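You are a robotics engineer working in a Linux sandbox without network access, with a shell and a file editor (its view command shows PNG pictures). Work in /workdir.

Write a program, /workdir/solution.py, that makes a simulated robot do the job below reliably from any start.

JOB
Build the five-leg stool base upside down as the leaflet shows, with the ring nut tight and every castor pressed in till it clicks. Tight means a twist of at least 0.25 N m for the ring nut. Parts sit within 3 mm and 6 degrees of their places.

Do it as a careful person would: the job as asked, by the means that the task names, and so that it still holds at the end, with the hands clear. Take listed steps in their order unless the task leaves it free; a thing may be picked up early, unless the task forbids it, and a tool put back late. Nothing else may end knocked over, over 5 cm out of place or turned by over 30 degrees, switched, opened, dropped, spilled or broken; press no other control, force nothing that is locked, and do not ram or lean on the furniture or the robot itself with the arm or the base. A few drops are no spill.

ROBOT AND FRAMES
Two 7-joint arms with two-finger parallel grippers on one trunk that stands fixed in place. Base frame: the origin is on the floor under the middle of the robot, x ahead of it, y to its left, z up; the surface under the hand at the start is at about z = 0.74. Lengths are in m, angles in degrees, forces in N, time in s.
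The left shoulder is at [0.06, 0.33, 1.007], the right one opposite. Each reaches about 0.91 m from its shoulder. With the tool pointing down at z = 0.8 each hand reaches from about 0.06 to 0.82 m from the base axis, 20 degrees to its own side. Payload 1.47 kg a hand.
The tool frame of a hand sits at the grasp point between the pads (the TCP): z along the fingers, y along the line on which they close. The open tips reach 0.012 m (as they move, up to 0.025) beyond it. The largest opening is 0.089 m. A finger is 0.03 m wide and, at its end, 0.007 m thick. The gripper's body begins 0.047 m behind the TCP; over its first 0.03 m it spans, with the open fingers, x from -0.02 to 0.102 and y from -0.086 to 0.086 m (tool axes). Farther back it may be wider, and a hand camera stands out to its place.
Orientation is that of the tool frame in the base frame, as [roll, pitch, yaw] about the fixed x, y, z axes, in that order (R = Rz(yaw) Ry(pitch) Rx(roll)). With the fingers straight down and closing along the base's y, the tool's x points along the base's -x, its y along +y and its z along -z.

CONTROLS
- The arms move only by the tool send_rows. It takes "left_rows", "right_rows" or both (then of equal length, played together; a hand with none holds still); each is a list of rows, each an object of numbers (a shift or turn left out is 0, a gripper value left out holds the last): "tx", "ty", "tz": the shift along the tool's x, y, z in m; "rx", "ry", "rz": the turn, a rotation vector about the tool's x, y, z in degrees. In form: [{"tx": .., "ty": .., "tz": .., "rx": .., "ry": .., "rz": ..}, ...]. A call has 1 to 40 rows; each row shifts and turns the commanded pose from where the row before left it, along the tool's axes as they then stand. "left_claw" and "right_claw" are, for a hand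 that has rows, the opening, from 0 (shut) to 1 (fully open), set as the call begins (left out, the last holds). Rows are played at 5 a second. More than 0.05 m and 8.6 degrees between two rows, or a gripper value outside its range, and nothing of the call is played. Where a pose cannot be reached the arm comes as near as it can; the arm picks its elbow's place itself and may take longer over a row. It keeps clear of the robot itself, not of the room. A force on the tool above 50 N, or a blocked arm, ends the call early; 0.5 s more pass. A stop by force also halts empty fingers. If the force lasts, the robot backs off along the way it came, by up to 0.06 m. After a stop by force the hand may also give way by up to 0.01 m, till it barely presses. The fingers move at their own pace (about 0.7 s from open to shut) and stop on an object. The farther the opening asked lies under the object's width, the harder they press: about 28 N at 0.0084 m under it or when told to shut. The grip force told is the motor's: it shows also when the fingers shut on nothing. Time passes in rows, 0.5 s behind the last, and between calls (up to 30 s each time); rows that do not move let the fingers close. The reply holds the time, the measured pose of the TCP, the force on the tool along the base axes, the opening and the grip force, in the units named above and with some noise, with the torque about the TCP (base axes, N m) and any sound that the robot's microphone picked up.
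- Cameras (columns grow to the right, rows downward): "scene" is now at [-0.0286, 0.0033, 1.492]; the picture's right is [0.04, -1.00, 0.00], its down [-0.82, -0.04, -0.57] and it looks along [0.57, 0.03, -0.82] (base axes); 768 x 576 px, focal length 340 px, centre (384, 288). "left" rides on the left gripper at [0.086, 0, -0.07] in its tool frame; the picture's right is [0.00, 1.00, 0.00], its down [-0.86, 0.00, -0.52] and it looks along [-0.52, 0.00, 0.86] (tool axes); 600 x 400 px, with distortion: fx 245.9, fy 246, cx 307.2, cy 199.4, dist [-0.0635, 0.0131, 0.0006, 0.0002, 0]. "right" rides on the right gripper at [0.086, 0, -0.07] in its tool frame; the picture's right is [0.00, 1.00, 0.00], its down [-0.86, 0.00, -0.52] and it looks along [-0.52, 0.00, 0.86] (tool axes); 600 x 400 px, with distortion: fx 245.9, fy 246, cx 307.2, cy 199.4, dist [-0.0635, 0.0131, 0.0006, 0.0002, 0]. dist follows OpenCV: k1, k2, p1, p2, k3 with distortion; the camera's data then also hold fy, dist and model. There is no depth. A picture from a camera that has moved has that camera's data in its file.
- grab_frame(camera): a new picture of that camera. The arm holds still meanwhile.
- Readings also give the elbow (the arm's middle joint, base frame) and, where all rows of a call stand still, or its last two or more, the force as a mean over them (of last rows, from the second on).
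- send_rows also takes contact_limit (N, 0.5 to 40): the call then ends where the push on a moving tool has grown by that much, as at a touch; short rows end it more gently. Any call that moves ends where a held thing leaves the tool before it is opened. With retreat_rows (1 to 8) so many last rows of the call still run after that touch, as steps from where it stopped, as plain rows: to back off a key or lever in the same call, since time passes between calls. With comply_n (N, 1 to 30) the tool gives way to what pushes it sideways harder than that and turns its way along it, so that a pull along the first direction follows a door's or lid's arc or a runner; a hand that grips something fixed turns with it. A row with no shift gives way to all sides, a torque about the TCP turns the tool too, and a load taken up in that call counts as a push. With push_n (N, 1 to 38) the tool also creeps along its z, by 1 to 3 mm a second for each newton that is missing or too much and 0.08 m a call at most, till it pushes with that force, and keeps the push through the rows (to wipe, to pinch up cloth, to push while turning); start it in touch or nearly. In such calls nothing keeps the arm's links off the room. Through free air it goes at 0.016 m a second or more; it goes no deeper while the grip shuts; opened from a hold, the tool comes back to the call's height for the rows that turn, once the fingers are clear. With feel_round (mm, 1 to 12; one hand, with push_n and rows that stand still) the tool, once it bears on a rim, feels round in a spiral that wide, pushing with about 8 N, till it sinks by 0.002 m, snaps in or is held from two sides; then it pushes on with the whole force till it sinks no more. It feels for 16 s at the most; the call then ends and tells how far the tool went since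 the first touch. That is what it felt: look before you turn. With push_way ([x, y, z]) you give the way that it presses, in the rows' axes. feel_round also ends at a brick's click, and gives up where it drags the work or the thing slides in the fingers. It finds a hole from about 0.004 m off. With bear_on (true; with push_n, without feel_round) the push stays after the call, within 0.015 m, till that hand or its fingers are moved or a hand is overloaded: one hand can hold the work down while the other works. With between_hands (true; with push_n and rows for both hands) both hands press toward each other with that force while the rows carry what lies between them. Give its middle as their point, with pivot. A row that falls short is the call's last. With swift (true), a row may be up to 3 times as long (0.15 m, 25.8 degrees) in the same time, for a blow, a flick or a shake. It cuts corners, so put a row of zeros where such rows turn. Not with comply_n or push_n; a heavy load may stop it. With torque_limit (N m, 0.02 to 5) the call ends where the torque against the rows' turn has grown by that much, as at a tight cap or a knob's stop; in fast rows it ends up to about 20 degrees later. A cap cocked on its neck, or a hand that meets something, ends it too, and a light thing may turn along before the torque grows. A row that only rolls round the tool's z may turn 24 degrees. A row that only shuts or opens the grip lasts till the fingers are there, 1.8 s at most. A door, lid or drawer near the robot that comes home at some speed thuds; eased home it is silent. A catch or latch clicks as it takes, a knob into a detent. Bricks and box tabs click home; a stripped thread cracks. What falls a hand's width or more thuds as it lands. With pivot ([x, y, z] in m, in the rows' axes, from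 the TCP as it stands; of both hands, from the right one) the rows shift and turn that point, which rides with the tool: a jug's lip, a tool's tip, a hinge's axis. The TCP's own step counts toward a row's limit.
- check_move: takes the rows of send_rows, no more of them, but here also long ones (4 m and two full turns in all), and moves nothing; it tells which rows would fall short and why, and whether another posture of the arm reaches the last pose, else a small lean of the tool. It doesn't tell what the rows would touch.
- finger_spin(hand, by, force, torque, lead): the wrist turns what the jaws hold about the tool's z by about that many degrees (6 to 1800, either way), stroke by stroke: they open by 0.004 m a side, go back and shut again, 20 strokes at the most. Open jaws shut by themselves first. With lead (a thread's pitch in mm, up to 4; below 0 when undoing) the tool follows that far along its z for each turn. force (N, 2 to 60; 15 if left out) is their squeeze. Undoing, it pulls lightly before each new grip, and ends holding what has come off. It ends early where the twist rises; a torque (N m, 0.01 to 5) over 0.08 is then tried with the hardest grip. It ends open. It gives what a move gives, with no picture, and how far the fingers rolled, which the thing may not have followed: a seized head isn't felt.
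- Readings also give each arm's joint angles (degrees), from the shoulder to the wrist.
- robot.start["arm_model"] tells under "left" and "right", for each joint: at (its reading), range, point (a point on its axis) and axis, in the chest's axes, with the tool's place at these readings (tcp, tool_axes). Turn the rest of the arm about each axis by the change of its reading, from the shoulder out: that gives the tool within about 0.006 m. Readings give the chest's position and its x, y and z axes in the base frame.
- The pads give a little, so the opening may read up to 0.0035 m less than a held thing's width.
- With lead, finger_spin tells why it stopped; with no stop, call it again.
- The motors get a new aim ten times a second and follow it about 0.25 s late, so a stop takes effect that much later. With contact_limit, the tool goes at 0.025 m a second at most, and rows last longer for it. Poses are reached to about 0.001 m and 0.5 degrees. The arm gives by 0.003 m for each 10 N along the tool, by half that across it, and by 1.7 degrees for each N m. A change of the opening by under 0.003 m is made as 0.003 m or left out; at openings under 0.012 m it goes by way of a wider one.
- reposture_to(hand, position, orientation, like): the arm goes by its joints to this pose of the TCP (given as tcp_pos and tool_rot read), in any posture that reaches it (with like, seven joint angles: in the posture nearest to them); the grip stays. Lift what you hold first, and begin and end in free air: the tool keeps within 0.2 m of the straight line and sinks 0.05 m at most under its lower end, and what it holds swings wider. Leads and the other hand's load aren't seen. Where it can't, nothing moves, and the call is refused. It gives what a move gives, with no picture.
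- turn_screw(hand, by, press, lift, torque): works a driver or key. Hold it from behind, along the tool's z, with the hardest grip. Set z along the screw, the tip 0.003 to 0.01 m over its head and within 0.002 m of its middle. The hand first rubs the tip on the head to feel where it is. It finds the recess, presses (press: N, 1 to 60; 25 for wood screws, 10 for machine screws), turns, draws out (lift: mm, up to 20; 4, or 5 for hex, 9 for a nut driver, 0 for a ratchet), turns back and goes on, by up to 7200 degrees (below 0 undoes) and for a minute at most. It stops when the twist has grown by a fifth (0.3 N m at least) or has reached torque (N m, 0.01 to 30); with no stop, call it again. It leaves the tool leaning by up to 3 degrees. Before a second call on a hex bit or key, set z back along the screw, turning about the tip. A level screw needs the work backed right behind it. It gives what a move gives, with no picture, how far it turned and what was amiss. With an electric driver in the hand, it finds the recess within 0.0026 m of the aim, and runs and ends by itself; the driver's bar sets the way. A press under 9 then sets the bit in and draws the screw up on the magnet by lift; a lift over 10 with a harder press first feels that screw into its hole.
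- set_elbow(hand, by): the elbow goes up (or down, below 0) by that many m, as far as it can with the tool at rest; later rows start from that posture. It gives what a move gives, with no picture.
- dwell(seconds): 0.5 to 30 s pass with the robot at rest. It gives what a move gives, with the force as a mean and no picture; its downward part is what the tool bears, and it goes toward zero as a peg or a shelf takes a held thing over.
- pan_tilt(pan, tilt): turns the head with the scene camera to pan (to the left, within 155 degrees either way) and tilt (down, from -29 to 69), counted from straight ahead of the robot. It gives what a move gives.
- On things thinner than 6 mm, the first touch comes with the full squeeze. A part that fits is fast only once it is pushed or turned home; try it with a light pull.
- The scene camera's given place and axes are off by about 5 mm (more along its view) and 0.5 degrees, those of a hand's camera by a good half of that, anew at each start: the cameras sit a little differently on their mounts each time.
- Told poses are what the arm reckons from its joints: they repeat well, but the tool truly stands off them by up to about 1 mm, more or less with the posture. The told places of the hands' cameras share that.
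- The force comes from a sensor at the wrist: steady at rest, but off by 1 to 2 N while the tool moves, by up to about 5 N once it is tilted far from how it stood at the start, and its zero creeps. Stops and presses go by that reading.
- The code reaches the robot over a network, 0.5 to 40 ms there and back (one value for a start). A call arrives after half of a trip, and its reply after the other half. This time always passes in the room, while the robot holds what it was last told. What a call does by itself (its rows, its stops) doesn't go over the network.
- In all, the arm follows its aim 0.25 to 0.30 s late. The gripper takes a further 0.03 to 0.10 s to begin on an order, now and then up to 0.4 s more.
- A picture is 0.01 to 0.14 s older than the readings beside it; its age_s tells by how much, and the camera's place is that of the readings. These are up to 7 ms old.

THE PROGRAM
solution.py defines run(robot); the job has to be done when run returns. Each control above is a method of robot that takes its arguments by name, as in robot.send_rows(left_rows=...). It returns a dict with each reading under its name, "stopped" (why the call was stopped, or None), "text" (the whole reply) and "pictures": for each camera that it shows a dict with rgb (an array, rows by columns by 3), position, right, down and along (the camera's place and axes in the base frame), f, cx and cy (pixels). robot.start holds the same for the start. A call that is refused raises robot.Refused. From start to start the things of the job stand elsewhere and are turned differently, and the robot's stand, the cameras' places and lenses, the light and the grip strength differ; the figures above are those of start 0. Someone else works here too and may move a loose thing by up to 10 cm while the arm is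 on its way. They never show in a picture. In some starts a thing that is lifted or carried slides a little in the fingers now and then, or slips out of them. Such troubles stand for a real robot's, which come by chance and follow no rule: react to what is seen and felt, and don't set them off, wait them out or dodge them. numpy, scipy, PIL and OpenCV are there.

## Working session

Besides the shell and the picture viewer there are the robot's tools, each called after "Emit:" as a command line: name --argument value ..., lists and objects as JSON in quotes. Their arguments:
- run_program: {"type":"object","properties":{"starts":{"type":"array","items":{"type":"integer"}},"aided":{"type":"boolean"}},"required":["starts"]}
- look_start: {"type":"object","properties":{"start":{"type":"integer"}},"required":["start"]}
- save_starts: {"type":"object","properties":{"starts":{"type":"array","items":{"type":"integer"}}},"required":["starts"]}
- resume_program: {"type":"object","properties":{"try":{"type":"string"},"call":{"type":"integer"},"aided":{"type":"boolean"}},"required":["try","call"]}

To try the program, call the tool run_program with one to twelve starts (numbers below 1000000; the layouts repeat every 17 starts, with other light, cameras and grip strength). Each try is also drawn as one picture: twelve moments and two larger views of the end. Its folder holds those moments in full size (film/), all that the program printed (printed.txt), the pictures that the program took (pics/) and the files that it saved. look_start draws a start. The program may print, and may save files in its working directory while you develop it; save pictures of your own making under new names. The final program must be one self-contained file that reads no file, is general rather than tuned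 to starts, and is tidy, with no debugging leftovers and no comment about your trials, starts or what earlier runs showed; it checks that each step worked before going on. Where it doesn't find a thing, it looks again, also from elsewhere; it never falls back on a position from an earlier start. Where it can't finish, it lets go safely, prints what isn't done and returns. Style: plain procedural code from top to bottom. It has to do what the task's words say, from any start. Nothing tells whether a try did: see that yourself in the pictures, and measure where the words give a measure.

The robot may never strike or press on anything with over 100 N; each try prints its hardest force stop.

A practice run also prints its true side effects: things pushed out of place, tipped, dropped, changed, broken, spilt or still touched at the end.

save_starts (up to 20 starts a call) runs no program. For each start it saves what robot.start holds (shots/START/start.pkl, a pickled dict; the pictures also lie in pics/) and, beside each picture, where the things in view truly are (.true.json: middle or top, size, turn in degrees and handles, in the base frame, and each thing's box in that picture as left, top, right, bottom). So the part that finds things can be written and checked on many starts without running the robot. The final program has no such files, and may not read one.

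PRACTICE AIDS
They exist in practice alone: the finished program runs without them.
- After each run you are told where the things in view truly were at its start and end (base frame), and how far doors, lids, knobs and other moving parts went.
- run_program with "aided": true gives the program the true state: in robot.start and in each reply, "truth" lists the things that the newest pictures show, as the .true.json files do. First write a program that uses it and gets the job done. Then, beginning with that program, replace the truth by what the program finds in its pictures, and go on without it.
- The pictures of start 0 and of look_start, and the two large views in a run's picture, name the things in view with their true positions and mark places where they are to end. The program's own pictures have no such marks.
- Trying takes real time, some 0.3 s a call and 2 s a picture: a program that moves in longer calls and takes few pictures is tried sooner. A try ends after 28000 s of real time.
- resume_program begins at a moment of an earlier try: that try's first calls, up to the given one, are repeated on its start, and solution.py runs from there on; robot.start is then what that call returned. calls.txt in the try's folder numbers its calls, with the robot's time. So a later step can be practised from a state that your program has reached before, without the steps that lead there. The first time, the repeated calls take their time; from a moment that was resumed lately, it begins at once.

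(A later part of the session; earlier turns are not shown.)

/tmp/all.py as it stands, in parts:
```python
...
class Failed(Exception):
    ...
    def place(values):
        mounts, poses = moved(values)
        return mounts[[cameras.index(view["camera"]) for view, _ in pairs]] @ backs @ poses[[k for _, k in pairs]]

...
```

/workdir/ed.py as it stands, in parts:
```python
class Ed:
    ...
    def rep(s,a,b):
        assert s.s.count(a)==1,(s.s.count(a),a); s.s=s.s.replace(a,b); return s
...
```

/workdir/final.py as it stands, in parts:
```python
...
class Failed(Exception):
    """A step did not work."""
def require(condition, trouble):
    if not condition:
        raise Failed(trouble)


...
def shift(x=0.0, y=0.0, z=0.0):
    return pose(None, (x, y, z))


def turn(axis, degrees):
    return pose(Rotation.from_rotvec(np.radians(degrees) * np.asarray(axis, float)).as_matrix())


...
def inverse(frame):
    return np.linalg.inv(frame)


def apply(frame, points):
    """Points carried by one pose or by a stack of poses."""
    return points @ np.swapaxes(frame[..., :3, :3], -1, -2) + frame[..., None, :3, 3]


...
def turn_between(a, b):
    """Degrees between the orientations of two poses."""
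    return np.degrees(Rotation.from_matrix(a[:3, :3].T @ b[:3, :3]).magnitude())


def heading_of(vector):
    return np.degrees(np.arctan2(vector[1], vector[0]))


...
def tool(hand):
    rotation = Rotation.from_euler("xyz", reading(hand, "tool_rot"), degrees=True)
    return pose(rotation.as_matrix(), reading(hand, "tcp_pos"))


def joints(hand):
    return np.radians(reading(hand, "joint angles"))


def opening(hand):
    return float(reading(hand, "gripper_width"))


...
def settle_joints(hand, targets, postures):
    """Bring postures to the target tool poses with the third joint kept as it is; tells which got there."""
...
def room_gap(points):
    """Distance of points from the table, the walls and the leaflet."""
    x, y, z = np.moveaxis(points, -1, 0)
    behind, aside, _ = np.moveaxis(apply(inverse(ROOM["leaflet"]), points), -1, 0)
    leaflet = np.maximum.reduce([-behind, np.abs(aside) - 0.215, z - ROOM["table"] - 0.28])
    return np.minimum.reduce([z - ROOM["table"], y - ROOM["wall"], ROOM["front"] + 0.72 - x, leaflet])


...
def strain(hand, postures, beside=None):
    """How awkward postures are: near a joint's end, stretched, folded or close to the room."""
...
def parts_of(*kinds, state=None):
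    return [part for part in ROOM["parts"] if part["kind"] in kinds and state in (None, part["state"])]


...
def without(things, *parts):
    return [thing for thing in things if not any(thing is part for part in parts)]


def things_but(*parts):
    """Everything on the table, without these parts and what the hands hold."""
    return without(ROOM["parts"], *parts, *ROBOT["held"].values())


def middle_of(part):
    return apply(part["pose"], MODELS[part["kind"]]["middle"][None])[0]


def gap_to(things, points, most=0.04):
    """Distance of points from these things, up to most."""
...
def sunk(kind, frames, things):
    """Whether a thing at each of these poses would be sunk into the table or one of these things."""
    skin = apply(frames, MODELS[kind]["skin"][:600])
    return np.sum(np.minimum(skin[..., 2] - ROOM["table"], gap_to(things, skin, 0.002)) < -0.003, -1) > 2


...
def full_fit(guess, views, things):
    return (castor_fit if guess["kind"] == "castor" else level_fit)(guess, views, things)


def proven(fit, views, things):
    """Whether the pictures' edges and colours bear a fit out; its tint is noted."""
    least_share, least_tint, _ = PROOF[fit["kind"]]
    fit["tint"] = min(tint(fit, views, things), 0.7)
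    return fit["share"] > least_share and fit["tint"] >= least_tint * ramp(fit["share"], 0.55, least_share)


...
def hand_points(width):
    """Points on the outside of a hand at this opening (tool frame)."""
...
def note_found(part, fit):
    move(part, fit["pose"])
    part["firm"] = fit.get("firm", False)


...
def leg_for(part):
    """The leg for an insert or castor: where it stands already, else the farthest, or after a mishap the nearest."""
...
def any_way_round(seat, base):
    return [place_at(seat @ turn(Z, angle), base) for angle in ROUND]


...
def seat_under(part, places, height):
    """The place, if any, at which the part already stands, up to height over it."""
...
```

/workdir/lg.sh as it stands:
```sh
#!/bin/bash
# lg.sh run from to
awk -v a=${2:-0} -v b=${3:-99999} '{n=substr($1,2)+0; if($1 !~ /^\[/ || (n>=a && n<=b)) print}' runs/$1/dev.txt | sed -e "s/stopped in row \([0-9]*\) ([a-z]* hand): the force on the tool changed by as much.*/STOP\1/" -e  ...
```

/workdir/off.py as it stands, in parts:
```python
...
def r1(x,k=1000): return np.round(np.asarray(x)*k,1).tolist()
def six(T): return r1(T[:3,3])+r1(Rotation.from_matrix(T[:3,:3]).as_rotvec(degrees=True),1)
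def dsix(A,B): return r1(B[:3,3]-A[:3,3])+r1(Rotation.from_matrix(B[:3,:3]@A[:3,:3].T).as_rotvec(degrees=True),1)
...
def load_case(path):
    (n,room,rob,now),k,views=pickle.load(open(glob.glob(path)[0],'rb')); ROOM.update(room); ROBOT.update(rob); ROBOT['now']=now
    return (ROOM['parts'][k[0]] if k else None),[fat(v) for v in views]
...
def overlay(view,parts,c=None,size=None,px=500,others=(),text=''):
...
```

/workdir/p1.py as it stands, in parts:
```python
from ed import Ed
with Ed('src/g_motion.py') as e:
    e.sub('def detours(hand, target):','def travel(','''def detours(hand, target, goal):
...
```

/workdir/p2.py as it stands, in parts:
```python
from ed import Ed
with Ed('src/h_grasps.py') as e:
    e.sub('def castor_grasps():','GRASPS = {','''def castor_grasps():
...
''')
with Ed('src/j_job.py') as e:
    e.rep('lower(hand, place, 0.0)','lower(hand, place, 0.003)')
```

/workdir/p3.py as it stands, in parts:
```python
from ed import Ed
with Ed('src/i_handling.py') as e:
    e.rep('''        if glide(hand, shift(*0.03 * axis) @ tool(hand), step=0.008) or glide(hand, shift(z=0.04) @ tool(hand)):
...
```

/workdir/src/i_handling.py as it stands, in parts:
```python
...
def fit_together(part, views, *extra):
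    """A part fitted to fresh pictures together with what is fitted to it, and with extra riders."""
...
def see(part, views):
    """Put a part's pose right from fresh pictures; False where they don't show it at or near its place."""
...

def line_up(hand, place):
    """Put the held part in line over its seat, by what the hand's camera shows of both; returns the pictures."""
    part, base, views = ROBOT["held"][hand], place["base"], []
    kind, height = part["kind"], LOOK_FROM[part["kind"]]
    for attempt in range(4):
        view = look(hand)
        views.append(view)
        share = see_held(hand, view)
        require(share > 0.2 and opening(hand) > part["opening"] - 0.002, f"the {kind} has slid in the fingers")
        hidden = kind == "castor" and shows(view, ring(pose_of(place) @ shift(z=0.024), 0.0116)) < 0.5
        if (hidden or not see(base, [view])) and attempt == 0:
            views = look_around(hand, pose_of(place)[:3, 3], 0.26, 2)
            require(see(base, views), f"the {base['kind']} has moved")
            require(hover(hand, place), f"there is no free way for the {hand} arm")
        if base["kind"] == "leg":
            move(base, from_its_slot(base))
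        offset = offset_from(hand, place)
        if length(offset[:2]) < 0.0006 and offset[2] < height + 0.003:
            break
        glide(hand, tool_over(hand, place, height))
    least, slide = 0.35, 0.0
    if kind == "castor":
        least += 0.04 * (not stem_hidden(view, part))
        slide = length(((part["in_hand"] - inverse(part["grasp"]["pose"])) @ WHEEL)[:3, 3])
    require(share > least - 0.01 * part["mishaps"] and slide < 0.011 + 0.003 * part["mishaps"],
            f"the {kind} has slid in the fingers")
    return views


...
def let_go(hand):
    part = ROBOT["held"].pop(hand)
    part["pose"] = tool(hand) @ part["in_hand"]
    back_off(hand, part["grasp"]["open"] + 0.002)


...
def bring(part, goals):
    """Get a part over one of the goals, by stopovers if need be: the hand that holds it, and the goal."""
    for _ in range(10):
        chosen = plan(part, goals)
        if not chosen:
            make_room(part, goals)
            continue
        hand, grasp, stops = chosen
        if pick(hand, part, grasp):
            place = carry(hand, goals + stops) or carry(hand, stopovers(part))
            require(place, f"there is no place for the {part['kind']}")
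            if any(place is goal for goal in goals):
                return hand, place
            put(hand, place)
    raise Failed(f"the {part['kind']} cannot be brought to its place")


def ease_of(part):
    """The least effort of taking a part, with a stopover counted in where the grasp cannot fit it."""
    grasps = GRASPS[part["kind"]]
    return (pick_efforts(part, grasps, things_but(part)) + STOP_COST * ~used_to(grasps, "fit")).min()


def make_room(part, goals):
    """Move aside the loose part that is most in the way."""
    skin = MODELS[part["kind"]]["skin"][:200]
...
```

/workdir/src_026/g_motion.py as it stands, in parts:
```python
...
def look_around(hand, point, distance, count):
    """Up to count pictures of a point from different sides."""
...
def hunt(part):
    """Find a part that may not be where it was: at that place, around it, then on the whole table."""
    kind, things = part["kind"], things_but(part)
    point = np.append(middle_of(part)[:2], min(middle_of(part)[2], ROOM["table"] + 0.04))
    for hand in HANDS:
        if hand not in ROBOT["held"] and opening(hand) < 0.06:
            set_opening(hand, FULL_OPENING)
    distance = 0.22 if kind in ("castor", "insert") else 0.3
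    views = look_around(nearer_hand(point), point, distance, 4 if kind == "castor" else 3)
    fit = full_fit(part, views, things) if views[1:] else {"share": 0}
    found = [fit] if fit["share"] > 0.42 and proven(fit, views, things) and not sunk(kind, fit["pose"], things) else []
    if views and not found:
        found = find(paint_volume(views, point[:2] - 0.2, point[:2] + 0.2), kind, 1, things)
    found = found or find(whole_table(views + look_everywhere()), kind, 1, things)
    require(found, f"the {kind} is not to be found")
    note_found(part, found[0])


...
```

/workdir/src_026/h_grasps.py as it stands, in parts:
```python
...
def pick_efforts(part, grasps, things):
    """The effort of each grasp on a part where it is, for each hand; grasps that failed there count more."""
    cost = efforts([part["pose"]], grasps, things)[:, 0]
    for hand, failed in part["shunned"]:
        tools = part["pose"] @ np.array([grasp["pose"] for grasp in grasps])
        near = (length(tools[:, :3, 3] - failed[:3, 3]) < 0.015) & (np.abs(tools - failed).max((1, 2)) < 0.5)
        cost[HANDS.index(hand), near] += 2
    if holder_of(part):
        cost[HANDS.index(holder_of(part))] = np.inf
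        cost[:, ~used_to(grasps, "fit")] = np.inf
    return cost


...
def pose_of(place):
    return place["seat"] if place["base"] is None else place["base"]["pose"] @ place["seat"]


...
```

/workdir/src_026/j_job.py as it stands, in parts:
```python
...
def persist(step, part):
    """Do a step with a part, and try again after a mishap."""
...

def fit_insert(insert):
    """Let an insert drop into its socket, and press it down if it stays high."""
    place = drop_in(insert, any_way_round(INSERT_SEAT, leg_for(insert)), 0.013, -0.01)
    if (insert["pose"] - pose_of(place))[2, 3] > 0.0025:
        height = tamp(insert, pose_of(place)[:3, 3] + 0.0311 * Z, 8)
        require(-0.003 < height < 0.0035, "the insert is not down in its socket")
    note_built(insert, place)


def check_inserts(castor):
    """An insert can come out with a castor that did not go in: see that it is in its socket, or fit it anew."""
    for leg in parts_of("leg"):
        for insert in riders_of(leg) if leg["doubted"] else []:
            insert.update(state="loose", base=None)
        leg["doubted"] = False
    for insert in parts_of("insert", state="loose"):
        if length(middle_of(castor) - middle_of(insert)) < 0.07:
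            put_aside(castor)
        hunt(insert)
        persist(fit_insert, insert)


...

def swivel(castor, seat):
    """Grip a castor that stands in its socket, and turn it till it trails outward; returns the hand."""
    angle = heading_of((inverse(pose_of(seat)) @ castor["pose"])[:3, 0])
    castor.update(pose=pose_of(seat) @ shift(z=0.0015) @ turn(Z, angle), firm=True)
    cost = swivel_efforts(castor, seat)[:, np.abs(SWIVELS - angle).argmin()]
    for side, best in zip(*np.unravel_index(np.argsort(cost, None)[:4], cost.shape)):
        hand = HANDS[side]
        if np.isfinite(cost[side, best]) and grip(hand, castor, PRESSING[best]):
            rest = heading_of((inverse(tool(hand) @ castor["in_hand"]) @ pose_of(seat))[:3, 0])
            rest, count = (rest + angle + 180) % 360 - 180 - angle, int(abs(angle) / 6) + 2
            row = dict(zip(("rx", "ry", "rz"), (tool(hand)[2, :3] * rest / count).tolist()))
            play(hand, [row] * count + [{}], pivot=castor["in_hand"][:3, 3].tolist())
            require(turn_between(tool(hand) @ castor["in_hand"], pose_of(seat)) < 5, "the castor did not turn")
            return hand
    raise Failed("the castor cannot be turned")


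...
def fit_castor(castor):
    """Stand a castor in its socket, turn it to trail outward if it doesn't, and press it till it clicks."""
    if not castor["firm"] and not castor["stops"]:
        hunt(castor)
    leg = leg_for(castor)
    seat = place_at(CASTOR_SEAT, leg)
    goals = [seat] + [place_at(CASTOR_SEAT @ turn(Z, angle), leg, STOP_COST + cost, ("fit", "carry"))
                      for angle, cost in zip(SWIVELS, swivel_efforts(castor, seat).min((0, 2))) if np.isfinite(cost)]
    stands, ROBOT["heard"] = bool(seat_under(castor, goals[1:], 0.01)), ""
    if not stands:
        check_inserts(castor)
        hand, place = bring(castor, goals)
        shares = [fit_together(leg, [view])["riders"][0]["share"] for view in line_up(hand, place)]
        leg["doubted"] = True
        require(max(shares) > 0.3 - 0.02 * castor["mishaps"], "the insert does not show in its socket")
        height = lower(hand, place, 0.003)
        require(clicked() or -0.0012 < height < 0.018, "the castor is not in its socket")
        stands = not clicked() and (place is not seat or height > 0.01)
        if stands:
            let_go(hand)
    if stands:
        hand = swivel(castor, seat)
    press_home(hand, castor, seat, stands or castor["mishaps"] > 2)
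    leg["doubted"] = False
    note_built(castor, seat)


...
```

```bash
cd /workdir && ./lg.sh 027_start165 1025 1400 220; grep -n -B1 -A1 "^841\|^842" runs/027_start161/calls.txt | cut -c1-400
```

```text
1025 see castor True [.53] [-.4 .5 .3 .1 0 -.3]
1027 right {cl: 5} F [.9 .8 .2] w 58.9 z 820.4 Tz .01 
1028 gripped True w 47.9
1031 line_up leg [531.2 225.3 763.9] lean 15 cost .0
1033 held castor [.5] .5 [.7 .2 -1.6 -.1 0 .2] w 47.9
1033 see leg True [.58] [1.1 -3.4 0 0 0 .7]
1036 held castor [.48] .48 [.7 -.2 -1.4 -.1 0 .2] w 47.9
1036 offset [0 -.1 60.1]
1036 FAILED fit_castor the insert does not show in its socket
1036 RECOVER castor
1037 dwell right {seconds: 1} F [.2 .6 .2] w 47.9 z 892.7 Tz .01 
1038 right {cl: 7} F [.6 .7 -.2] w 47.9 z 942.2 Tz .0 
1038 FIND_STOOL
1048 see hub True [.62] [-.9 .2 0 0 0 -.3]
1050 put [580 -174 744] [-.8 0 .7] lean 34 cost .0 
1052 held castor [.5] .5 [.8 -1.1 .7 .6 0 .6] w 47.9
1054 right {cl: 3} F [.7 .5 1.3] w 47.9 z 782.0 Tz .07 STOP15
1056 HUNT castor
1068 fit castor 4 .53 [-.8 0 .6] 
1068 found castor .53 [-4.6 -1 1.2 1.1 3.6 .9] None
1068 FIT_CASTOR castor
1068 HUNT insert
1078 fit insert 3 .72 [0 0 1] True
1078 found insert .72 [-2 -3.8 .2 0 0 0] True
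1078 FIT_INSERT insert
1078 grip right castor [575.4 -175 745.2] [-.8 0 .6] fit cost .5 lean 23 w 48
1083 see castor True [.49] [.2 0 1 -.5 -.3 -.6]
1085 right {cl: 5} F [.3 .3 .7] w 59.3 z 781.6 Tz .01 
1086 gripped True w 48.3
1089 line_up leg [345.7 17.3 764] lean 30 cost .0
1091 held castor [.57] .57 [1.1 .9 -1 -1 .7 0] w 47.9
1091 see leg True [.39 .34 .34 .4 .39 .38 .39] [3.7 -1.2 0 0 0 .1]
1094 held castor [.55] .55 [.8 .9 -.8 -.8 .4 .1] w 47.9
1094 see leg True [.43 .3 .3 .43 .4 .37 .36] [-.4 -.2 0 0 0 0]
1094 offset [-.5 -.2 61]
1096 right {cl: 5 cn: 2} F [1 .6 1.8] w 47.9 z 833.7 Tz .05 STOP11
1096 lowered [.8 .3 1.5]
1098 press [.9 .3 1.6] turn [0 0 .2]
1099 right {} F [-2.6 -1.7 15.8] w 47.9 z 833.2 Tz .03 
1100 right {} F [-3.9 -4.1 22.8] w 47.9 z 832.4 Tz -.07 heard: snap
1101 right {} F [.3 0 3.1] w 47.9 z 832.5 Tz -.02 
1103 FIT_CASTOR castor
1103 HUNT castor
1116 fit castor 4 .49 [0 1 0] 
1116 found castor .49 [-.6 .4 -.2 -.9 0 -.2] None
1116 grip right castor [850.3 -443.2 776.3] [0 1 0] fetch cost 3.1 lean 30 w 68
1121 see castor True [.6] [0 -.7 -.3 -.1 0 -.2]
1123 right {cl: 5} F [.7 .7 -.4] w 78.3 z 783.8 Tz -.07 
1124 gripped True w 67.6
1128 put [419 75 744] [-.8 0 .7] lean 60 cost 5.0 
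1130 held castor [.58] .58 [.1 -1 -.3 .3 -.1 .6] w 67.3
1132 right {cl: 3} F [1.8 .8 -1.8] w 67.3 z 774.0 Tz -.24 STOP14
1134 HUNT castor
1137 POSTURE off by 12 left [28.8 .2 0 131.1 6.6 48 -84.2] [17 .3 11.9 131 6.5 48 -84.1]
1148 fit castor 4 .47 [-.8 0 .6] 
1148 found castor .47 [-2.1 -1.6 0 -2.1 2.3 -.7] None
1148 grip left castor [416.9 73.4 744] [-.8 0 .6] fit cost .2 lean 37 w 48
1152 see castor True [.46] [0 .3 1.8 -.1 -.3 0]
1154 left {cl: 5} F [1.1 .2 .4] w 59.3 z 779.5 Tz -.08 
1155 gripped True w 47.9
1158 line_up leg [531.3 225.7 763.8] lean 15 cost .0
1160 held castor [.47] .47 [-.2 .2 .1 .5 1.3 .2] w 47.9
1160 see leg True [.62] [-.5 -4.1 0 0 0 .6]
1163 held castor [.49] .49 [-.4 .4 0 .4 1.2 .3] w 47.9
1163 see leg True [.59] [-1.2 .1 0 0 0 -.4]
1166 held castor [.47] .47 [-.5 .5 .1 .3 1.3 .3] w 47.9
1166 see leg True [.6] [-.9 -.4 0 0 0 -.3]
1169 held castor [.5] .5 [-.5 .3 -.2 .4 1.2 .2] w 47.9
1169 see leg True [.58] [-1.2 -.2 0 0 0 -.3]
1169 offset [-.2 .1 60.7]
1171 left {cl: 5 cn: 2} F [1.2 .6 1.1] w 47.9 z 834.7 Tz .05 STOP11
1171 lowered [.7 .2 1.4]
1173 press [.7 .2 1.4] turn [-.1 -.1 0]
1174 left {} F [-2.8 2.4 14.2] w 47.9 z 834.5 Tz -.02 
1175 left {} F [-4.1 3.2 19.8] w 47.9 z 833.5 Tz -.05 heard: snap
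1178 FIT_CASTOR castor
1178 HUNT castor
1186 fit castor 2 .5 [1 0 0] 
1186 found castor .5 [-1 -1 -3.3 -1 -1 .5] None
1186 grip right castor [426.9 -537.4 751.6] [1 0 0] fetch cost 4.9 lean 61 w 64
1191 see castor True [.53] [-.3 -.2 0 -.3 .5 -.2]
1193 right {cl: 5} F [1.2 .4 -1.2] w 74.5 z 788.2 Tz -.09 STOP2
1193 FAILED fit_castor the right hand met something
1193 RECOVER castor
1194 dwell right {seconds: 1} F [.9 .3 -.3] w 74.5 z 788.1 Tz -.09 
1196 FIND_STOOL
1206 see hub True [.64] [1 -.3 0 0 0 .3]
1206 HUNT castor
1213 fit castor 2 .51 [1 0 0] 
1213 found castor .51 [0 .5 .8 .6 -.2 .1] None
1213 FIT_CASTOR castor
1213 HUNT castor
1221 fit castor 2 .5 [1 0 0] 
1221 found castor .5 [.4 0 -.1 .3 .1 0] None
1221 grip right castor [427 -537.1 752.2] [1 0 0] fetch cost 4.8 lean 61 w 64
1226 see castor True [.52] [-.1 0 .2 -.4 .4 0]
1228 right {cl: 5} F [1.7 .4 -1.8] w 74.5 z 788.3 Tz -.16 STOP2
1228 FAILED fit_castor the right hand met something
1228 RECOVER castor
1229 dwell right {seconds: 1} F [1.8 .5 -1.9] w 74.5 z 788.3 Tz -.16 
1231 FIND_STOOL
1241 see hub True [.65] [-.1 .1 0 0 0 .1]
1241 HUNT castor
1248 fit castor 2 .5 [1 0 0] 
1248 found castor .5 [-.3 -.1 .1 .3 -.2 .2] None
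1248 LOOK_AGAIN
1263 POSTURE off by 14 left [12.4 -2.4 0 120.6 8.8 43 -23.1] [-1.2 -2.4 13.4 120.5 9.4 43.1 -23.5]
1289 FIT_CASTOR castor
1289 HUNT castor
1296 fit castor 2 .5 [1 0 0] 
1296 found castor .5 [0 .2 .2 .1 -.2 0] None
1296 grip right castor [426.6 -537.1 752.6] [1 0 0] fetch cost 4.8 lean 61 w 64
1301 see castor True [.52] [.2 0 -.4 -.4 .4 -.2]
1303 right {cl: 5} F [1.2 .5 -1.9] w 74.5 z 787.9 Tz -.09 STOP2
1303 FAILED fit_castor the right hand met something
1303 RECOVER castor
1304 dwell right {seconds: 1} F [1.1 .5 -1] w 74.5 z 788.1 Tz -.08 
1306 FIND_STOOL
1316 see hub True [.66] [.2 -.1 0 0 0 0]
1316 HUNT castor
1323 fit castor 2 .49 [1 0 0] 
1323 found castor .49 [.4 -.5 -.9 0 -.7 .2] None
1323 FIT_CASTOR castor
1323 HUNT castor
1331 fit castor 2 .5 [1 0 0] 
1331 found castor .5 [-.2 .5 .6 -.3 -.3 -.2] None
1331 grip right castor [426.9 -537.1 751.9] [1 0 0] fetch cost 4.9 lean 61 w 64
1336 see castor True [.53] [.1 -.2 -.4 -.4 .4 -.1]
1338 right {cl: 5} F [1.5 .7 -1.8] w 74.5 z 787.9 Tz -.1 STOP2
1338 FAILED fit_castor the right hand met something
1338 RECOVER castor
1339 dwell right {seconds: 1} F [1.2 .8 -1] w 74.5 z 788.3 Tz -.07 
1341 FIND_STOOL
1351 see hub True [.66] [-.1 .1 0 0 0 0]
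1351 HUNT castor
1358 fit castor 2 .5 [1 0 0] 
1358 found castor .5 [-.1 .1 .8 1 .1 .2] None
1358 FIT_CASTOR castor
1358 HUNT castor
1366 fit castor 2 .5 [1 0 0] 
1366 found castor .5 [0 -.2 -.1 .1 0 .1] None
1366 grip right castor [426.9 -537.3 752.1] [1 0 0] fetch cost 2.7 lean 18 w 72
1370 see castor True [.48] [-.1 .5 -.1 -.5 .4 -.4]
1372 right {cl: 5} F [.7 .4 -.5] w 82.5 z 775.0 Tz -.06 
1373 gripped True w 70.3
1376 put [679.8 -200 751.8] [1 0 0] lean 19 cost 27.2 
1378 held castor [.44] .44 [1.4 -.6 -.2 -.7 -1 0] w 70.3
1380 right {cl: 3} F [.5 0 .9] w 70.3 z 776.3 Tz -.01 STOP14
1382 HUNT castor
1394 fit castor 4 .48 [1 0 -.1] 
1394 found castor .48 [1.1 -.2 5.3 .6 -6.3 -.8] None
1394 grip right castor [680.9 -200.2 757.1] [1 0 -.1] fetch cost 4.3 lean 64 w 64
1398 see castor True [.59] [-.2 -.5 .3 -.2 .6 .2]
1400 right {cl: 5} F [.9 .8 1.3] w 74.1 z 774.6 Tz .06 
840-840 1332.2 s send_rows
841:841 1336.8 s reposture_to
842:842 1339.7 s reposture_to
843-843 1341.2 s send_rows
```

```bash
cd /workdir && grep -n "^\[84[0-4] " runs/027_start161/dev.txt | cut -c1-260; sed -n 825,842p runs/027_start161/calls.txt; ls runs/027_start161 | grep -E "08(2|3|4)" ; ls runs/027_start165 | grep -E "119|122"; cat off.py
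```

```text
403:[840 t1323]        right {'contact_limit': 5} F [0.7, -0.9, -0.1] w 60.5 z 833.7 Tz 0.1 
404:[841 t1324]     gripped True w 48.4
405:[842 t1327] FAILED swivel the castor did not turn
406:[842 t1327] FAILED fit_castor the castor did not turn
407:[842 t1327] RECOVER castor real 2796 cpu 282
408:[843 t1329]       dwell right {'seconds': 1} F [0.7, -0.9, 0.4] w 48.4 z 833.9 Tz 0.07 
409:[844 t1332]        right {'contact_limit': 7} F [0.8, -0.8, -0.6] w 48.4 z 883.2 Tz 0.05 
410:[844 t1332] FIND_STOOL real 2803 cpu 282
825 1307.0 s send_rows
826 1307.8 s send_rows
827 1307.8 s grab_frame
828 1309.6 s send_rows
829 1311.0 s send_rows
830 1312.6 s send_rows
831 1313.7 s reposture_to
832 1318.6 s reposture_to
833 1319.3 s send_rows
834 1319.3 s grab_frame
835 1320.6 s send_rows
836 1323.2 s send_rows
837 1324.5 s send_rows
838 1327.3 s send_rows
839 1328.8 s dwell
840 1332.2 s send_rows
841 1336.8 s reposture_to
842 1339.7 s reposture_to
c0821held.pkl
c0821see.pkl
c0824held.pkl
c0824see.pkl
c0827held.pkl
c0827see.pkl
c0831low.pkl
c0838see.pkl
c1083see.pkl
o0821held.jpg
o0821see.jpg
o0824held.jpg
o0824see.jpg
o0827held.jpg
o0827see.jpg
o0838see.jpg
o0848see.jpg
c1191see.pkl
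c1221hunt.pkl
c1226see.pkl
o1191see.jpg
o1226see.jpg
import pickle, glob, sys, time, re, traceback
for f in sorted(glob.glob('/workdir/src/[a-z]_*.py')): exec(compile(open(f).read(),f,'exec'))
def r1(x,k=1000): return np.round(np.asarray(x)*k,1).tolist()
def six(T): return r1(T[:3,3])+r1(Rotation.from_matrix(T[:3,:3]).as_rotvec(degrees=True),1)
def dsix(A,B): return r1(B[:3,3]-A[:3,3])+r1(Rotation.from_matrix(B[:3,:3]@A[:3,:3].T).as_rotvec(degrees=True),1)
def fat(v):
    v.setdefault('load',[])
    smooth=cv2.GaussianBlur(v['rgb'].astype(np.float32),(0,0),0.7); v['slopes']=[np.rint(cv2.Sobel(smooth,cv2.CV_32F,dx,1-dx,scale=2)).astype(np.int16) for dx in (1,0)]; return v
def load_case(path):
    (n,room,rob,now),k,views=pickle.load(open(glob.glob(path)[0],'rb')); ROOM.update(room); ROBOT.update(rob); ROBOT['now']=now
    return (ROOM['parts'][k[0]] if k else None),[fat(v) for v in views]
TRUTH={}
for l in open('/workdir/v/truth.txt'):
    if l.startswith('start'): cur=TRUTH.setdefault(int(l.split()[1]),[])
    else:
        m=re.match(r'\s+\w+ (\w+) (\[.*?\]) (\[.*?\]) (\S+) (\S+)',l); cur.append((m[1],np.array(eval(m[2])),float(m[4]),float(m[5])))
def box_middle(p): s=MODELS[p['kind']]['skin']; return apply(p['pose'],(s.max(0)+s.min(0))[None]/2)[0]
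def gam(rgb,g=0.7): return (255*(rgb[:,:,::-1]/255.)**g).astype(np.uint8)
def grid(ims,cols,out):
    h=max(i.shape[0] for i in ims); w=max(i.shape[1] for i in ims); M=np.zeros((h*((len(ims)+cols-1)//cols),w*cols,3),np.uint8)
    for k,i in enumerate(ims): M[k//cols*h:k//cols*h+i.shape[0],k%cols*w:k%cols*w+i.shape[1]]=i
    cv2.imwrite(out,M)
def overlay(view,parts,c=None,size=None,px=500,others=(),text=''):
    cam=camera_of(view)
    if c is None: s=px/600; M=np.array([[s,0,0],[0,s,0]]); sh=(px,int(view['rgb'].shape[0]*s))
    else:
        l=apply(inverse(cam),np.array(c)[None])[0]; uv=pixels(view,l); s=px/(size*view['focus'][0]/l[2]); M=np.array([[s,0,px/2-s*uv[0]],[0,s,px/2-s*uv[1]]]); sh=(px,px)
    im=cv2.warpAffine(gam(view['rgb']),M,sh,flags=cv2.INTER_CUBIC)
    for k,part in enumerate(parts):
        T=inverse(cam)@part['pose']; pts,_=seen_edges(view,part['kind'],T,[*others,*without(parts,part)])
        for u in pixels(view,apply(T,pts))@M[:,:2].T+M[:,2]: cv2.circle(im,(int(u[0]*8),int(u[1]*8)),7,((0,0,255),(0,255,0),(255,0,0))[min(k,2)],-1,cv2.LINE_AA,3)
    cv2.putText(im,text,(3,14),0,.5,(0,255,255)); return im
```

View /workdir/runs/027_start165/o1191see.jpg

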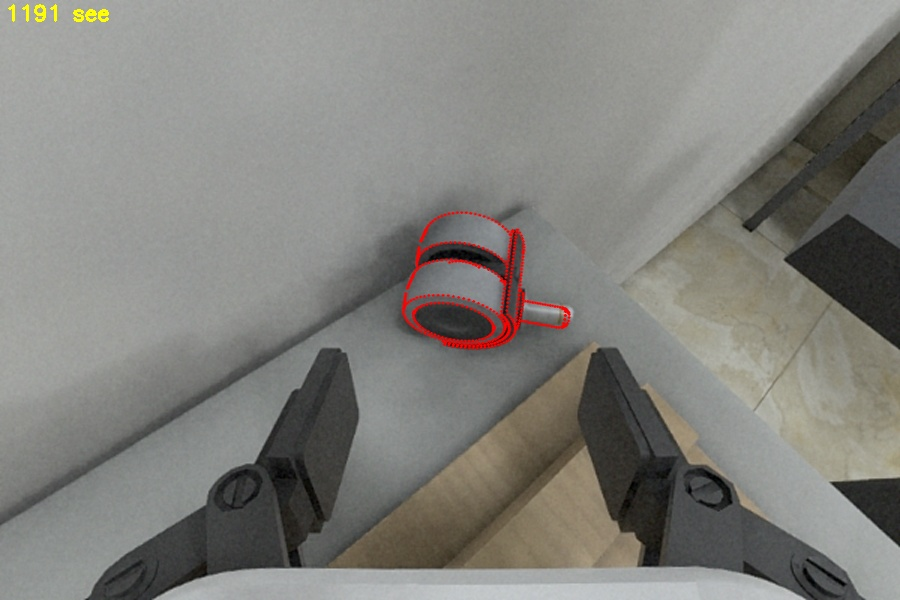

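```bash
cd /workdir && cat > t46.py <<'E'
from off import *
part,views=load_case('runs/027_start161/c0838see.pkl')
print(six(part['pose']), part['firm'])
for leg in parts_of('leg'):
    print(six(leg['pose']@CASTOR_SEAT), heading_of((inverse(leg['pose'])@part['pose'])[:3,0]))
print('tool',six(tool('right')))
part,views=load_case('runs/027_start161/c0848see.pkl') if glob.glob('runs/027_start161/c0848see.pkl') else (None,None)
E
OMP_NUM_THREADS=1 python t46.py; ls runs/027_start161 | grep -E "c08[3-6]"; grep -n "^\[83[0-9] " runs/027_start161/dev.txt | cut -c1-260
```

```text
[755.6, -141.5, 765.5, 0.0, 0.0, 37.9] True
[762.7, 134.4, 763.8, -0.0, 0.0, 34.6] 3.3238019626802613
[499.5, 227.1, 763.7, -0.0, 0.0, 106.6] -68.67619803731974
[491.3, -221.7, 764.1, -0.0, -0.0, -108.9] 146.79493546149612
[330.0, 5.5, 763.9, 0.0, 0.1, 178.6] -140.67619803731975
[755.6, -141.5, 764.0, 0.0, 0.0, -36.8] 74.6669611866568
tool [733.1, -159.1, 898.9, -48.8, 143.0, 13.1]
c0831low.pkl
c0838see.pkl
c0854see.pkl
c0858held.pkl
400:[833 t1311] SWIVEL castor real 2774 cpu 282
401:[833 t1311]   grip right castor [755.6, -141.5, 765.5] [0.0, 0.0, 1.0] fit cost 0.5 lean 30 w 48
402:[838 t1319]     see castor True [0.53] [-1.2, -1.7, -0.0, -0.0, -0.0, -0.2]
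```

```bash
cd /workdir && cat > t46.py <<'E'
from off import *
part,views=load_case('runs/027_start161/c0838see.pkl')
leg=parts_of('leg')[4]; seat=leg['pose']@CASTOR_SEAT
T=tool('right')@shift(z=0.075); q=joints('right')[None]
print(np.degrees(ROBOT['arm']['right']['range']).round().tolist())
for a in range(0,-80,-5):
    P=shift(*part['pose'][:3,3])@turn(Z,a)@shift(*-part['pose'][:3,3])@T
    q,ok=settle_joints('right',P[None],q)
    print(a,ok,np.degrees(q).round(),r1(P[:3,3]),strain('right',q))
p2,v=load_case('runs/027_start161/c0858held.pkl')
E
OMP_NUM_THREADS=1 python t46.py; ls runs/027_start161/ | head -20; ls runs/027_start161/film runs/027_start161/pics | head -30
```

```text
[[-175.0, 175.0], [-116.0, 118.0], [-175.0, 175.0], [-3.0, 181.0], [-175.0, 175.0], [-95.0, 178.0], [-175.0, 175.0]]
0 [ True] [[ 15.  44.  -1.  86.  30.  25. 132.]] [762.8, -136.2, 833.9] [0.03981471]
-5 [ True] [[ 16.  43.  -1.  88.  26.  22. 140.]] [763.2, -136.8, 833.9] [0.04227224]
-10 [ True] [[ 16.  43.  -1.  89.  21.  20. 150.]] [763.6, -137.5, 833.9] [0.30560416]
-15 [ True] [[ 16.  43.  -1.  90.  14.  18. 161.]] [763.9, -138.2, 833.9] [1.14541496]
-20 [ True] [[ 16.  43.  -1.  90.   6.  17. 172.]] [764.2, -139.0, 833.9] [inf]
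-25 [ True] [[  16.   43.   -1.   90.   -2.   17. -175.]] [764.3, -139.7, 833.9] [inf]
-30 [ True] [[  16.   43.   -1.   90.  -10.   18. -163.]] [764.5, -140.5, 833.9] [1.44501821]
-35 [ True] [[  16.   43.   -1.   89.  -17.   19. -152.]] [764.5, -141.3, 833.9] [0.4406004]
-40 [ True] [[  17.   43.   -1.   88.  -23.   22. -143.]] [764.5, -142.0, 833.9] [0.05697506]
-45 [ True] [[  17.   44.   -1.   87.  -27.   24. -134.]] [764.4, -142.8, 833.9] [0.03325758]
-50 [ True] [[  18.   44.   -1.   85.  -30.   28. -127.]] [764.3, -143.6, 833.9] [0.04055904]
-55 [ True] [[  18.   45.   -1.   83.  -32.   31. -120.]] [764.1, -144.3, 833.9] [0.0464541]
-60 [ True] [[  19.   46.   -1.   81.  -34.   34. -114.]] [763.8, -145.1, 833.9] [0.05045857]
-65 [ True] [[  20.   47.   -1.   79.  -34.   38. -109.]] [763.4, -145.8, 833.9] [0.05279175]
-70 [ True] [[  20.   48.   -1.   76.  -35.   42. -105.]] [763.0, -146.4, 833.9] [0.05371206]
-75 [ True] [[  21.   49.   -1.   73.  -35.   46. -100.]] [762.6, -147.1, 833.9] [0.05350522]
c0079see.pkl
c0087held.pkl
c0093see.pkl
c0098see.pkl
c0106held.pkl
c0106see.pkl
c0109held.pkl
c0109see.pkl
c0112held.pkl
c0112see.pkl
c0121see.pkl
c0129held.pkl
c0129see.pkl
c0132held.pkl
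c0132see.pkl
c0135held.pkl
c0135see.pkl
c0144see.pkl
c0152held.pkl
c0152see.pkl
runs/027_start161/film:
00_0s.png
01_72s.png
02_231s.png
03_444s.png
04_853s.png
05_1165s.png
06_1682s.png
07_2107s.png
08_2621s.png
09_2861s.png
10_3287s.png
11_3600s.png

runs/027_start161/pics:
000_left.json
000_left.png
000_right.json
000_right.png
000_scene.json
000_scene.png
006_left.json
006_left.png
010_left.json
010_left.png
013_left.json
013_left.png
017_left.json
017_left.png
020_left.json
```

```bash
cd /workdir && cat > t47.py <<'E'
from off import *
part,views=load_case('runs/027_start165/c1191see.pkl')
T0=tool('right'); print(six(T0), T0[:3,:3].round(2), opening('right'), ROOM['wall'], ROOM['front'], ROOM['table'])
pts=hand_points(opening('right'))
for d in np.arange(0.03,0.08,0.005):
    T=T0@shift(z=d); P=apply(T,pts)
    g=gap_to(without(ROOM['parts'],part),P); r=room_gap(P); c=gap_to([part],P)
    print(round(d,3),r1(T[2,3]),'things',r1(g.min()),r1(pts[g.argmin()]),'room',r1(r.min()),r1(pts[r.argmin()]),r1(P[r.argmin()]),'part',r1(c.min()),r1(pts[c.argmin()]))
cv2.imwrite('/tmp/a.png',overlay(views[0],[part]+parts_of('tray'),px=1000))
E
OMP_NUM_THREADS=1 python t47.py
```

```text
[515.4, -522.3, 813.7, 55.1, -108.0, 25.9] [[-0.25 -0.78 -0.58]
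 [-0.43  0.62 -0.65]
 [ 0.87  0.08 -0.49]] 0.0745 -0.6179999999999999 0.3750000000000002 0.74
0.03 799.0 things 15.8 [-15.0, 49.2, -4.8] room 30.9 [15.0, -44.2, 17.2] [518.7, -587.1, 799.8] part 23.7 [0.0, 37.2, 17.2]
0.035 796.5 things 16.1 [-15.0, 49.2, -13.2] room 27.6 [15.0, -44.2, 17.2] [515.8, -590.4, 797.3] part 19.5 [-7.5, 37.2, 17.2]
0.04 794.1 things 15.7 [-40.0, -16.7, -77.0] room 24.4 [15.0, -44.2, 17.2] [512.9, -593.6, 794.9] part 15.1 [7.5, -37.2, 17.2]
0.045 791.6 things 13.5 [-40.0, -16.7, -77.0] room 21.1 [15.0, -44.2, 17.2] [510.1, -596.9, 792.4] part 10.7 [0.0, -37.2, 17.2]
0.05 789.1 things 12.2 [-40.0, 0.0, -77.0] room 17.8 [15.0, -44.2, 17.2] [507.2, -600.2, 790.0] part 8.3 [-7.5, -37.2, 17.2]
0.055 786.7 things 9.8 [-40.0, 0.0, -77.0] room 14.6 [15.0, -44.2, 17.2] [504.3, -603.4, 787.5] part 7.1 [-7.5, -37.2, 17.2]
0.06 784.2 things 7.6 [-40.0, 0.0, -77.0] room 11.3 [15.0, -44.2, 17.2] [501.4, -606.7, 785.0] part 7.1 [-7.5, -37.2, 17.2]
0.065 781.8 things 6.2 [-40.0, 0.0, -77.0] room 8.1 [15.0, -44.2, 17.2] [498.5, -609.9, 782.6] part 7.3 [-7.5, -37.2, 17.2]
0.07 779.3 things 3.0 [-40.0, 16.7, -77.0] room 4.8 [15.0, -44.2, 17.2] [495.6, -613.2, 780.1] part 4.5 [-15.0, 37.2, 17.2]
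0.075 776.9 things 1.0 [-40.0, 16.7, -77.0] room 1.5 [15.0, -44.2, 17.2] [492.7, -616.5, 777.7] part 2.5 [-15.0, 37.2, 17.2]
```

View /tmp/a.png

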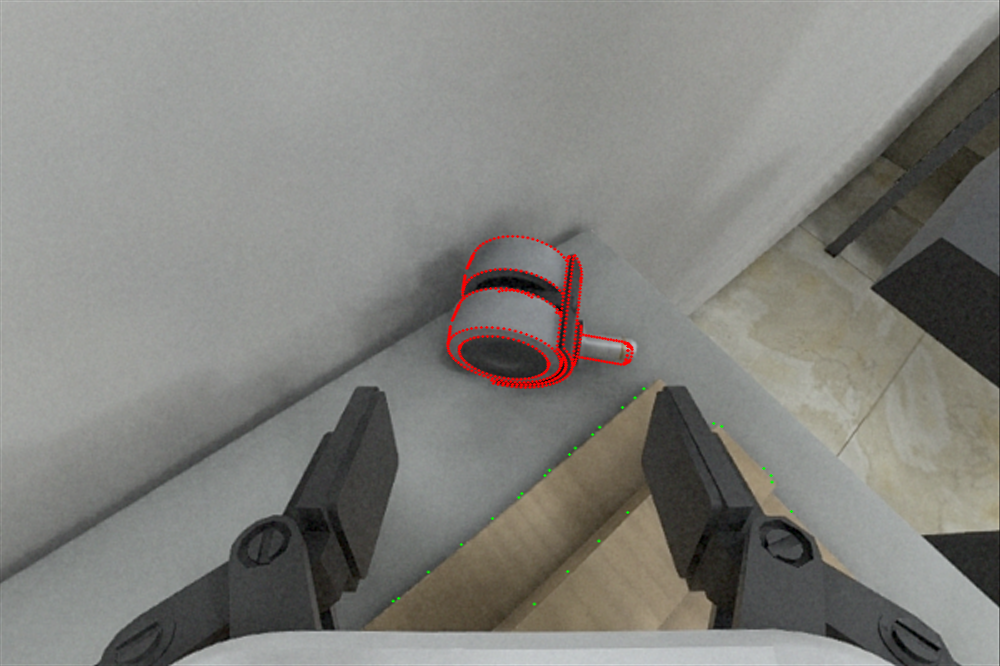

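```bash
cd /workdir && cp -r src src_027 && cat > p4.py <<'E'
from ed import Ed
with Ed('src/i_handling.py') as e:
    e.rep('''def line_up(hand, place):
    """Put the held part in line over its seat, by what the hand's camera shows of both; returns the pictures."""
    part, base, views = ROBOT["held"][hand], place["base"], []
''','''def lacks_insert(part, base, views):
    """Whether a castor is to go into a socket in which none of these pictures shows the insert."""
    shares = (fit_together(base, [view])["riders"][0]["share"] for view in views)
    return part["kind"] == "castor" and max(shares) < 0.3 - 0.02 * part["mishaps"]


def line_up(hand, place):
    """Put the held part in line over its seat, by what the hand's camera shows of both."""
    part, base = ROBOT["held"][hand], place["base"]
''')
    e.rep('''        views.append(view)
        share''','''        share''')
    e.rep('''        if (hidden or not see(base, [view])) and attempt == 0:
            views = look_around(hand, pose_of(place)[:3, 3], 0.26, 2)
            require(see(base, views), f"the {base['kind']} has moved")
''','''        seen = not hidden and see(base, [view])
        if attempt == 0 and (not seen or lacks_insert(part, base, [view])):
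            views = look_around(hand, pose_of(place)[:3, 3], 0.26, 2)
            require(see(base, views), f"the {base['kind']} has moved")
            base["doubted"] = lacks_insert(part, base, views)
            require(not base["doubted"], "the insert does not show in its socket")
''')
    e.rep('''            f"the {kind} has slid in the fingers")
    return views
''','''            f"the {kind} has slid in the fingers")
''')
with Ed('src/j_job.py') as e:
    e.rep('''        shares = [fit_together(leg, [view])["riders"][0]["share"] for view in line_up(hand, place)]
        leg["doubted"] = True
        require(max(shares) > 0.3 - 0.02 * castor["mishaps"], "the insert does not show in its socket")
''','''        line_up(hand, place)
        leg["doubted"] = True
''')
    e.rep('''        persist(fit_insert, insert)
''','''        fit_insert(insert)
''')
    e.rep('''def swivel(castor, seat):
    """Grip a castor that stands in its socket, and turn it till it trails outward; returns the hand."""
''','''def turn_outward(castor, seat):
    """Grip a castor that stands in its socket, and turn it outward as far as the arm goes; returns the hand."""
''')
    e.rep('''            require(turn_between(tool(hand) @ castor["in_hand"], pose_of(seat)) < 5, "the castor did not turn")
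            return hand
    raise Failed("the castor cannot be turned")
''','''            return hand
    raise Failed("the castor cannot be gripped in its socket")


def swivel(castor, seat):
    """Turn a castor in its socket, grip by grip, till it trails outward; returns the hand that holds it."""
    for _ in range(3):
        hand = turn_outward(castor, seat)
        if turn_between(tool(hand) @ castor["in_hand"], pose_of(seat)) < 5:
            return hand
        let_go(hand)
    raise Failed("the castor did not turn")
''')
with Ed('src/g_motion.py') as e:
    e.rep('''    fit = full_fit(part, views, things) if views[1:]''','''    for leg in parts_of("leg", state="built"):
        if gap_to([leg], point[None])[0] < 0.02:
            see(leg, views)
    fit = full_fit(part, views, things) if views[1:]''')
with Ed('src/h_grasps.py') as e:
    e.rep('''    for hand, failed in part["shunned"]:
''','''    for earlier, (hand, failed) in enumerate(part["shunned"]):
''')
    e.rep('''near] += 2
''','''near] += 2 * 3 ** earlier
''')
E
python p4.py && cat > t48.py <<'E'
from off import *
import os
out=[]
for d in sorted(glob.glob('runs/027_*')):
    L=open(d+'/dev.txt').read().split('\n')
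    for i,l in enumerate(L):
        if 'line_up leg' in l and 'held castor' in L[i+1]+L[i+2]:
            j=i+1 if 'held castor' in L[i+1] else i+2
            n=int(L[j].split()[0][1:]); f=f'{d}/c{n:04d}see.pkl'
            if not os.path.exists(f): out.append('hid'); continue
            leg,views=load_case(f)
            ok=see(leg,views); out.append(f"{fit_together(leg,views)['riders'][0]['share']:.2f}{'' if ok else '!'}")
    print(d,out); out=[]
E
OMP_NUM_THREADS=1 python t48.py
```

```text
runs/027_start154 ['hid', '0.69', '0.75', '0.74', '0.79']
runs/027_start156 ['0.72', '0.69', '0.70', '0.61', '0.70']
runs/027_start159 ['0.73', '0.66', '0.69', '0.69', '0.70']
runs/027_start160 ['hid', '0.72', '0.76', '0.76', '0.73', '0.65']
runs/027_start161 ['0.72', '0.76', '0.73', '0.30', '0.76', '0.67']
runs/027_start163 ['0.75', '0.75', '0.72', '0.71', '0.75']
runs/027_start164 ['hid', '0.66', '0.69', '0.72', '0.74']
runs/027_start165 ['0.78', '0.75', '0.27', '0.77', '0.75', '0.78']
runs/027_start167 ['0.70', '0.68', '0.71', '0.72', '0.76']
runs/027_start168 ['0.72', '0.67', '0.78', '0.75', '0.72']
```

```bash
cd /workdir && cat > t49.py <<'E'
from off import *
for f in ('runs/027_start161/c0885hunt.pkl','runs/027_start161/c0737hunt.pkl','runs/027_start165/c1078hunt.pkl'):
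    part,views=load_case(f)
    kind, things = part["kind"], things_but(part)
    point = np.append(middle_of(part)[:2], min(middle_of(part)[2], ROOM["table"] + 0.04))
    for leg in parts_of("leg", state="built"):
        g=gap_to([leg], point[None])[0]
        if g < 0.02:
            T=leg['pose']; print(g,see(leg, views),dsix(T@SOCKET,leg['pose']@SOCKET)); L=leg
    fit = full_fit(part, views, things)
    print(fit['share'],proven(fit, views, things),sunk(kind, fit["pose"], things),dsix(L['pose']@INSERT_SEAT,fit['pose']),fit.get('firm'))
    note_found(part,fit); print(bool(seat_under(part,any_way_round(INSERT_SEAT, leg_for(part)),0.013)))
E
OMP_NUM_THREADS=1 python t49.py; ./lg.sh 027_start161 515 600 200
```

```text
0.007500000298023224 True [0.2, 3.7, 0.0, 0.0, -0.0, 1.1]
0.7565492778112864 True False [-0.2, -0.3, 0.6, 0.0, -0.1, -151.1] True
True
0.007500000298023224 True [0.3, 3.2, 0.0, 0.0, -0.0, 1.0]
0.7550739011282791 True False [0.1, -0.4, 0.4, 0.0, -0.1, -151.1] True
True
0.007500000298023224 True [-2.3, -3.7, 0.0, 0.0, -0.0, 0.7]
0.7111964750172869 True False [0.3, -0.2, 0.2, 0.1, 0.0, 119.3] True
True
516 fit castor 4 .52 [-.8 0 .6] 
516 found castor .52 [.2 1.8 .5 2.7 -1.7 -.5] None
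516 grip left castor [444.2 166.8 744.5] [-.8 0 .6] fit cost .2 lean 37 w 48
520 see castor True [.43 .44 .43 .42 .43 .43 .43] [-.7 -.2 1.2 -.2 -.1 .6]
522 left {cl: 5} F [-.3 .3 0] w 60.1 z 780.2 Tz -.03 
523 gripped True w 48.0
526 line_up leg [759.6 134.4 763.1] lean 15 cost .0
528 held castor [.3] .55 [-5.1 1.6 16.5 -1.1 14.8 0] w 48.0
528 see leg True [.68] [.7 .9 0 0 0 .3]
531 held castor [.64] .64 [-1 .2 1 -.2 .8 -.2] w 48.0
531 see leg True [.58] [-.5 .7 0 0 0 -.2]
534 held castor [.64] .64 [-.9 .3 1.2 -.1 .8 -.1] w 48.0
534 see leg True [.57] [-.7 .5 0 0 0 -.2]
534 FAILED fit_castor the castor has slid in the fingers
534 RECOVER castor
535 dwell right {seconds: 1} F [.1 -.4 .2] w 62.4 z 1119.9 Tz .01 
536 left {cl: 7} F [-.1 .7 -1] w 48.0 z 955.9 Tz -.07 
536 FIND_STOOL
546 see hub True [.66] [-.1 .1 0 0 0 0]
548 put [418 172 744] [-.8 0 .7] lean 18 cost .0 
550 held castor [.52] .52 [.1 -.7 .8 -.2 1.7 -.2] w 48.0
552 left {cl: 3} F [.1 .3 -.6] w 48.0 z 815.7 Tz .02 STOP14
554 HUNT castor
566 fit castor 4 .52 [-.8 0 .6] 
566 found castor .52 [1.8 .8 .2 2.8 .6 -.6] None
566 FIT_CASTOR castor
566 grip left castor [419.8 172.8 744.2] [-.8 0 .6] fit cost .5 lean 22 w 48
570 see castor True [.42 .44 .43 .4 .42 .42 .42] [-.2 .2 1.4 0 -.4 .5]
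572 left {cl: 5} F [0 .3 .4] w 58.9 z 781.1 Tz .02 
573 gripped True w 48.0
576 line_up leg [330 3.8 764] lean 30 cost .0
578 held castor [.53] .53 [-.8 -.2 -.4 -.5 .4 -.3] w 48.0
578 see leg True [.49] [2.1 -.1 0 0 0 -.1]
581 held castor [.54] .54 [-.6 .3 -.6 -.1 .6 .1] w 48.0
581 see leg True [.45 .31 .36 .42 .4 .39 .38] [-.3 -.3 0 0 0 0]
581 offset [.1 -.1 60.5]
583 left {cl: 5 cn: 2} F [0 .2 .7] w 48.0 z 833.3 Tz .06 STOP11
583 lowered [.6 -.7 1.9]
585 press [.6 -.6 1.9] turn [-.2 -.1 -.1]
586 left {} F [-3.3 3 16.5] w 48.0 z 833.0 Tz .08 
587 left {} F [-3.3 4.2 21.3] w 48.0 z 832.1 Tz .11 heard: snap
590 FIT_CASTOR castor
590 HUNT castor
  File "<string>" line 116 in run
  File "/workdir/src/j_job.py" line 443 in run
  persist(step next_part(kind))
  ~~~~~~~^^^^^^^^^^^^^^^^^^^^^^^
  File "/workdir/src/j_job.py" line 111 in persist
  return step(part)
  File "<string>" line 93 in g
  File "/workdir/src/j_job.py" line 367 in fit_castor
  check_inserts(castor)
  ~~~~~~~~~~~~~^^^^^^^^
  File "/workdir/src/j_job.py" line 315 in check_inserts
  persist(fit_insert insert)
  ~~~~~~~^^^^^^^^^^^^^^^^^^^^
  File "/workdir/src/j_job.py" line 110 in persist
  recover(part attempt in (2 5))
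  ~~~~~~~^^^^^^^^^^^^^^^^^^^^^^^^^
  File "<string>" line 93 in g
  File "/workdir/src/i_handling.py" line 353 in recover
  draw_back()
  ~~~~~~~~~^^
  File "/workdir/src/i_handling.py" line 347 in draw_back
  back_off(hand max(opening(hand) + .012 .04))
  ~~~~~~~~^^^^^^^^^^^^^^^^^^^^^^^^^^^^^^^^^^^^^^^^
  File "/workdir/src/i_handling.py" line 103 in back_off
  glide(hand tool(hand) @ shift(z=-.065))
  ~~~~~^^^^^^^^^^^^^^^^^^^^^^^^^^^^^^^^^^^^
  File "/workdir/src/g_motion.py" line 48 in glide
  return play(hand rows_between(tool(hand) target step) + [{}] **options)
  File "/workdir/src/g_motion.py" line 44 in play
  return command("send_rows" **{hand + "_rows": rows} **options)["stopped"]
  ~~~~~~~^^^^^^^^^^^^^^^^^^^^^^^^^^^^^^^^^^^^^^^^^^^^^^^^^^
  File "<string>" line 11 in command
RuntimeError: too long
```

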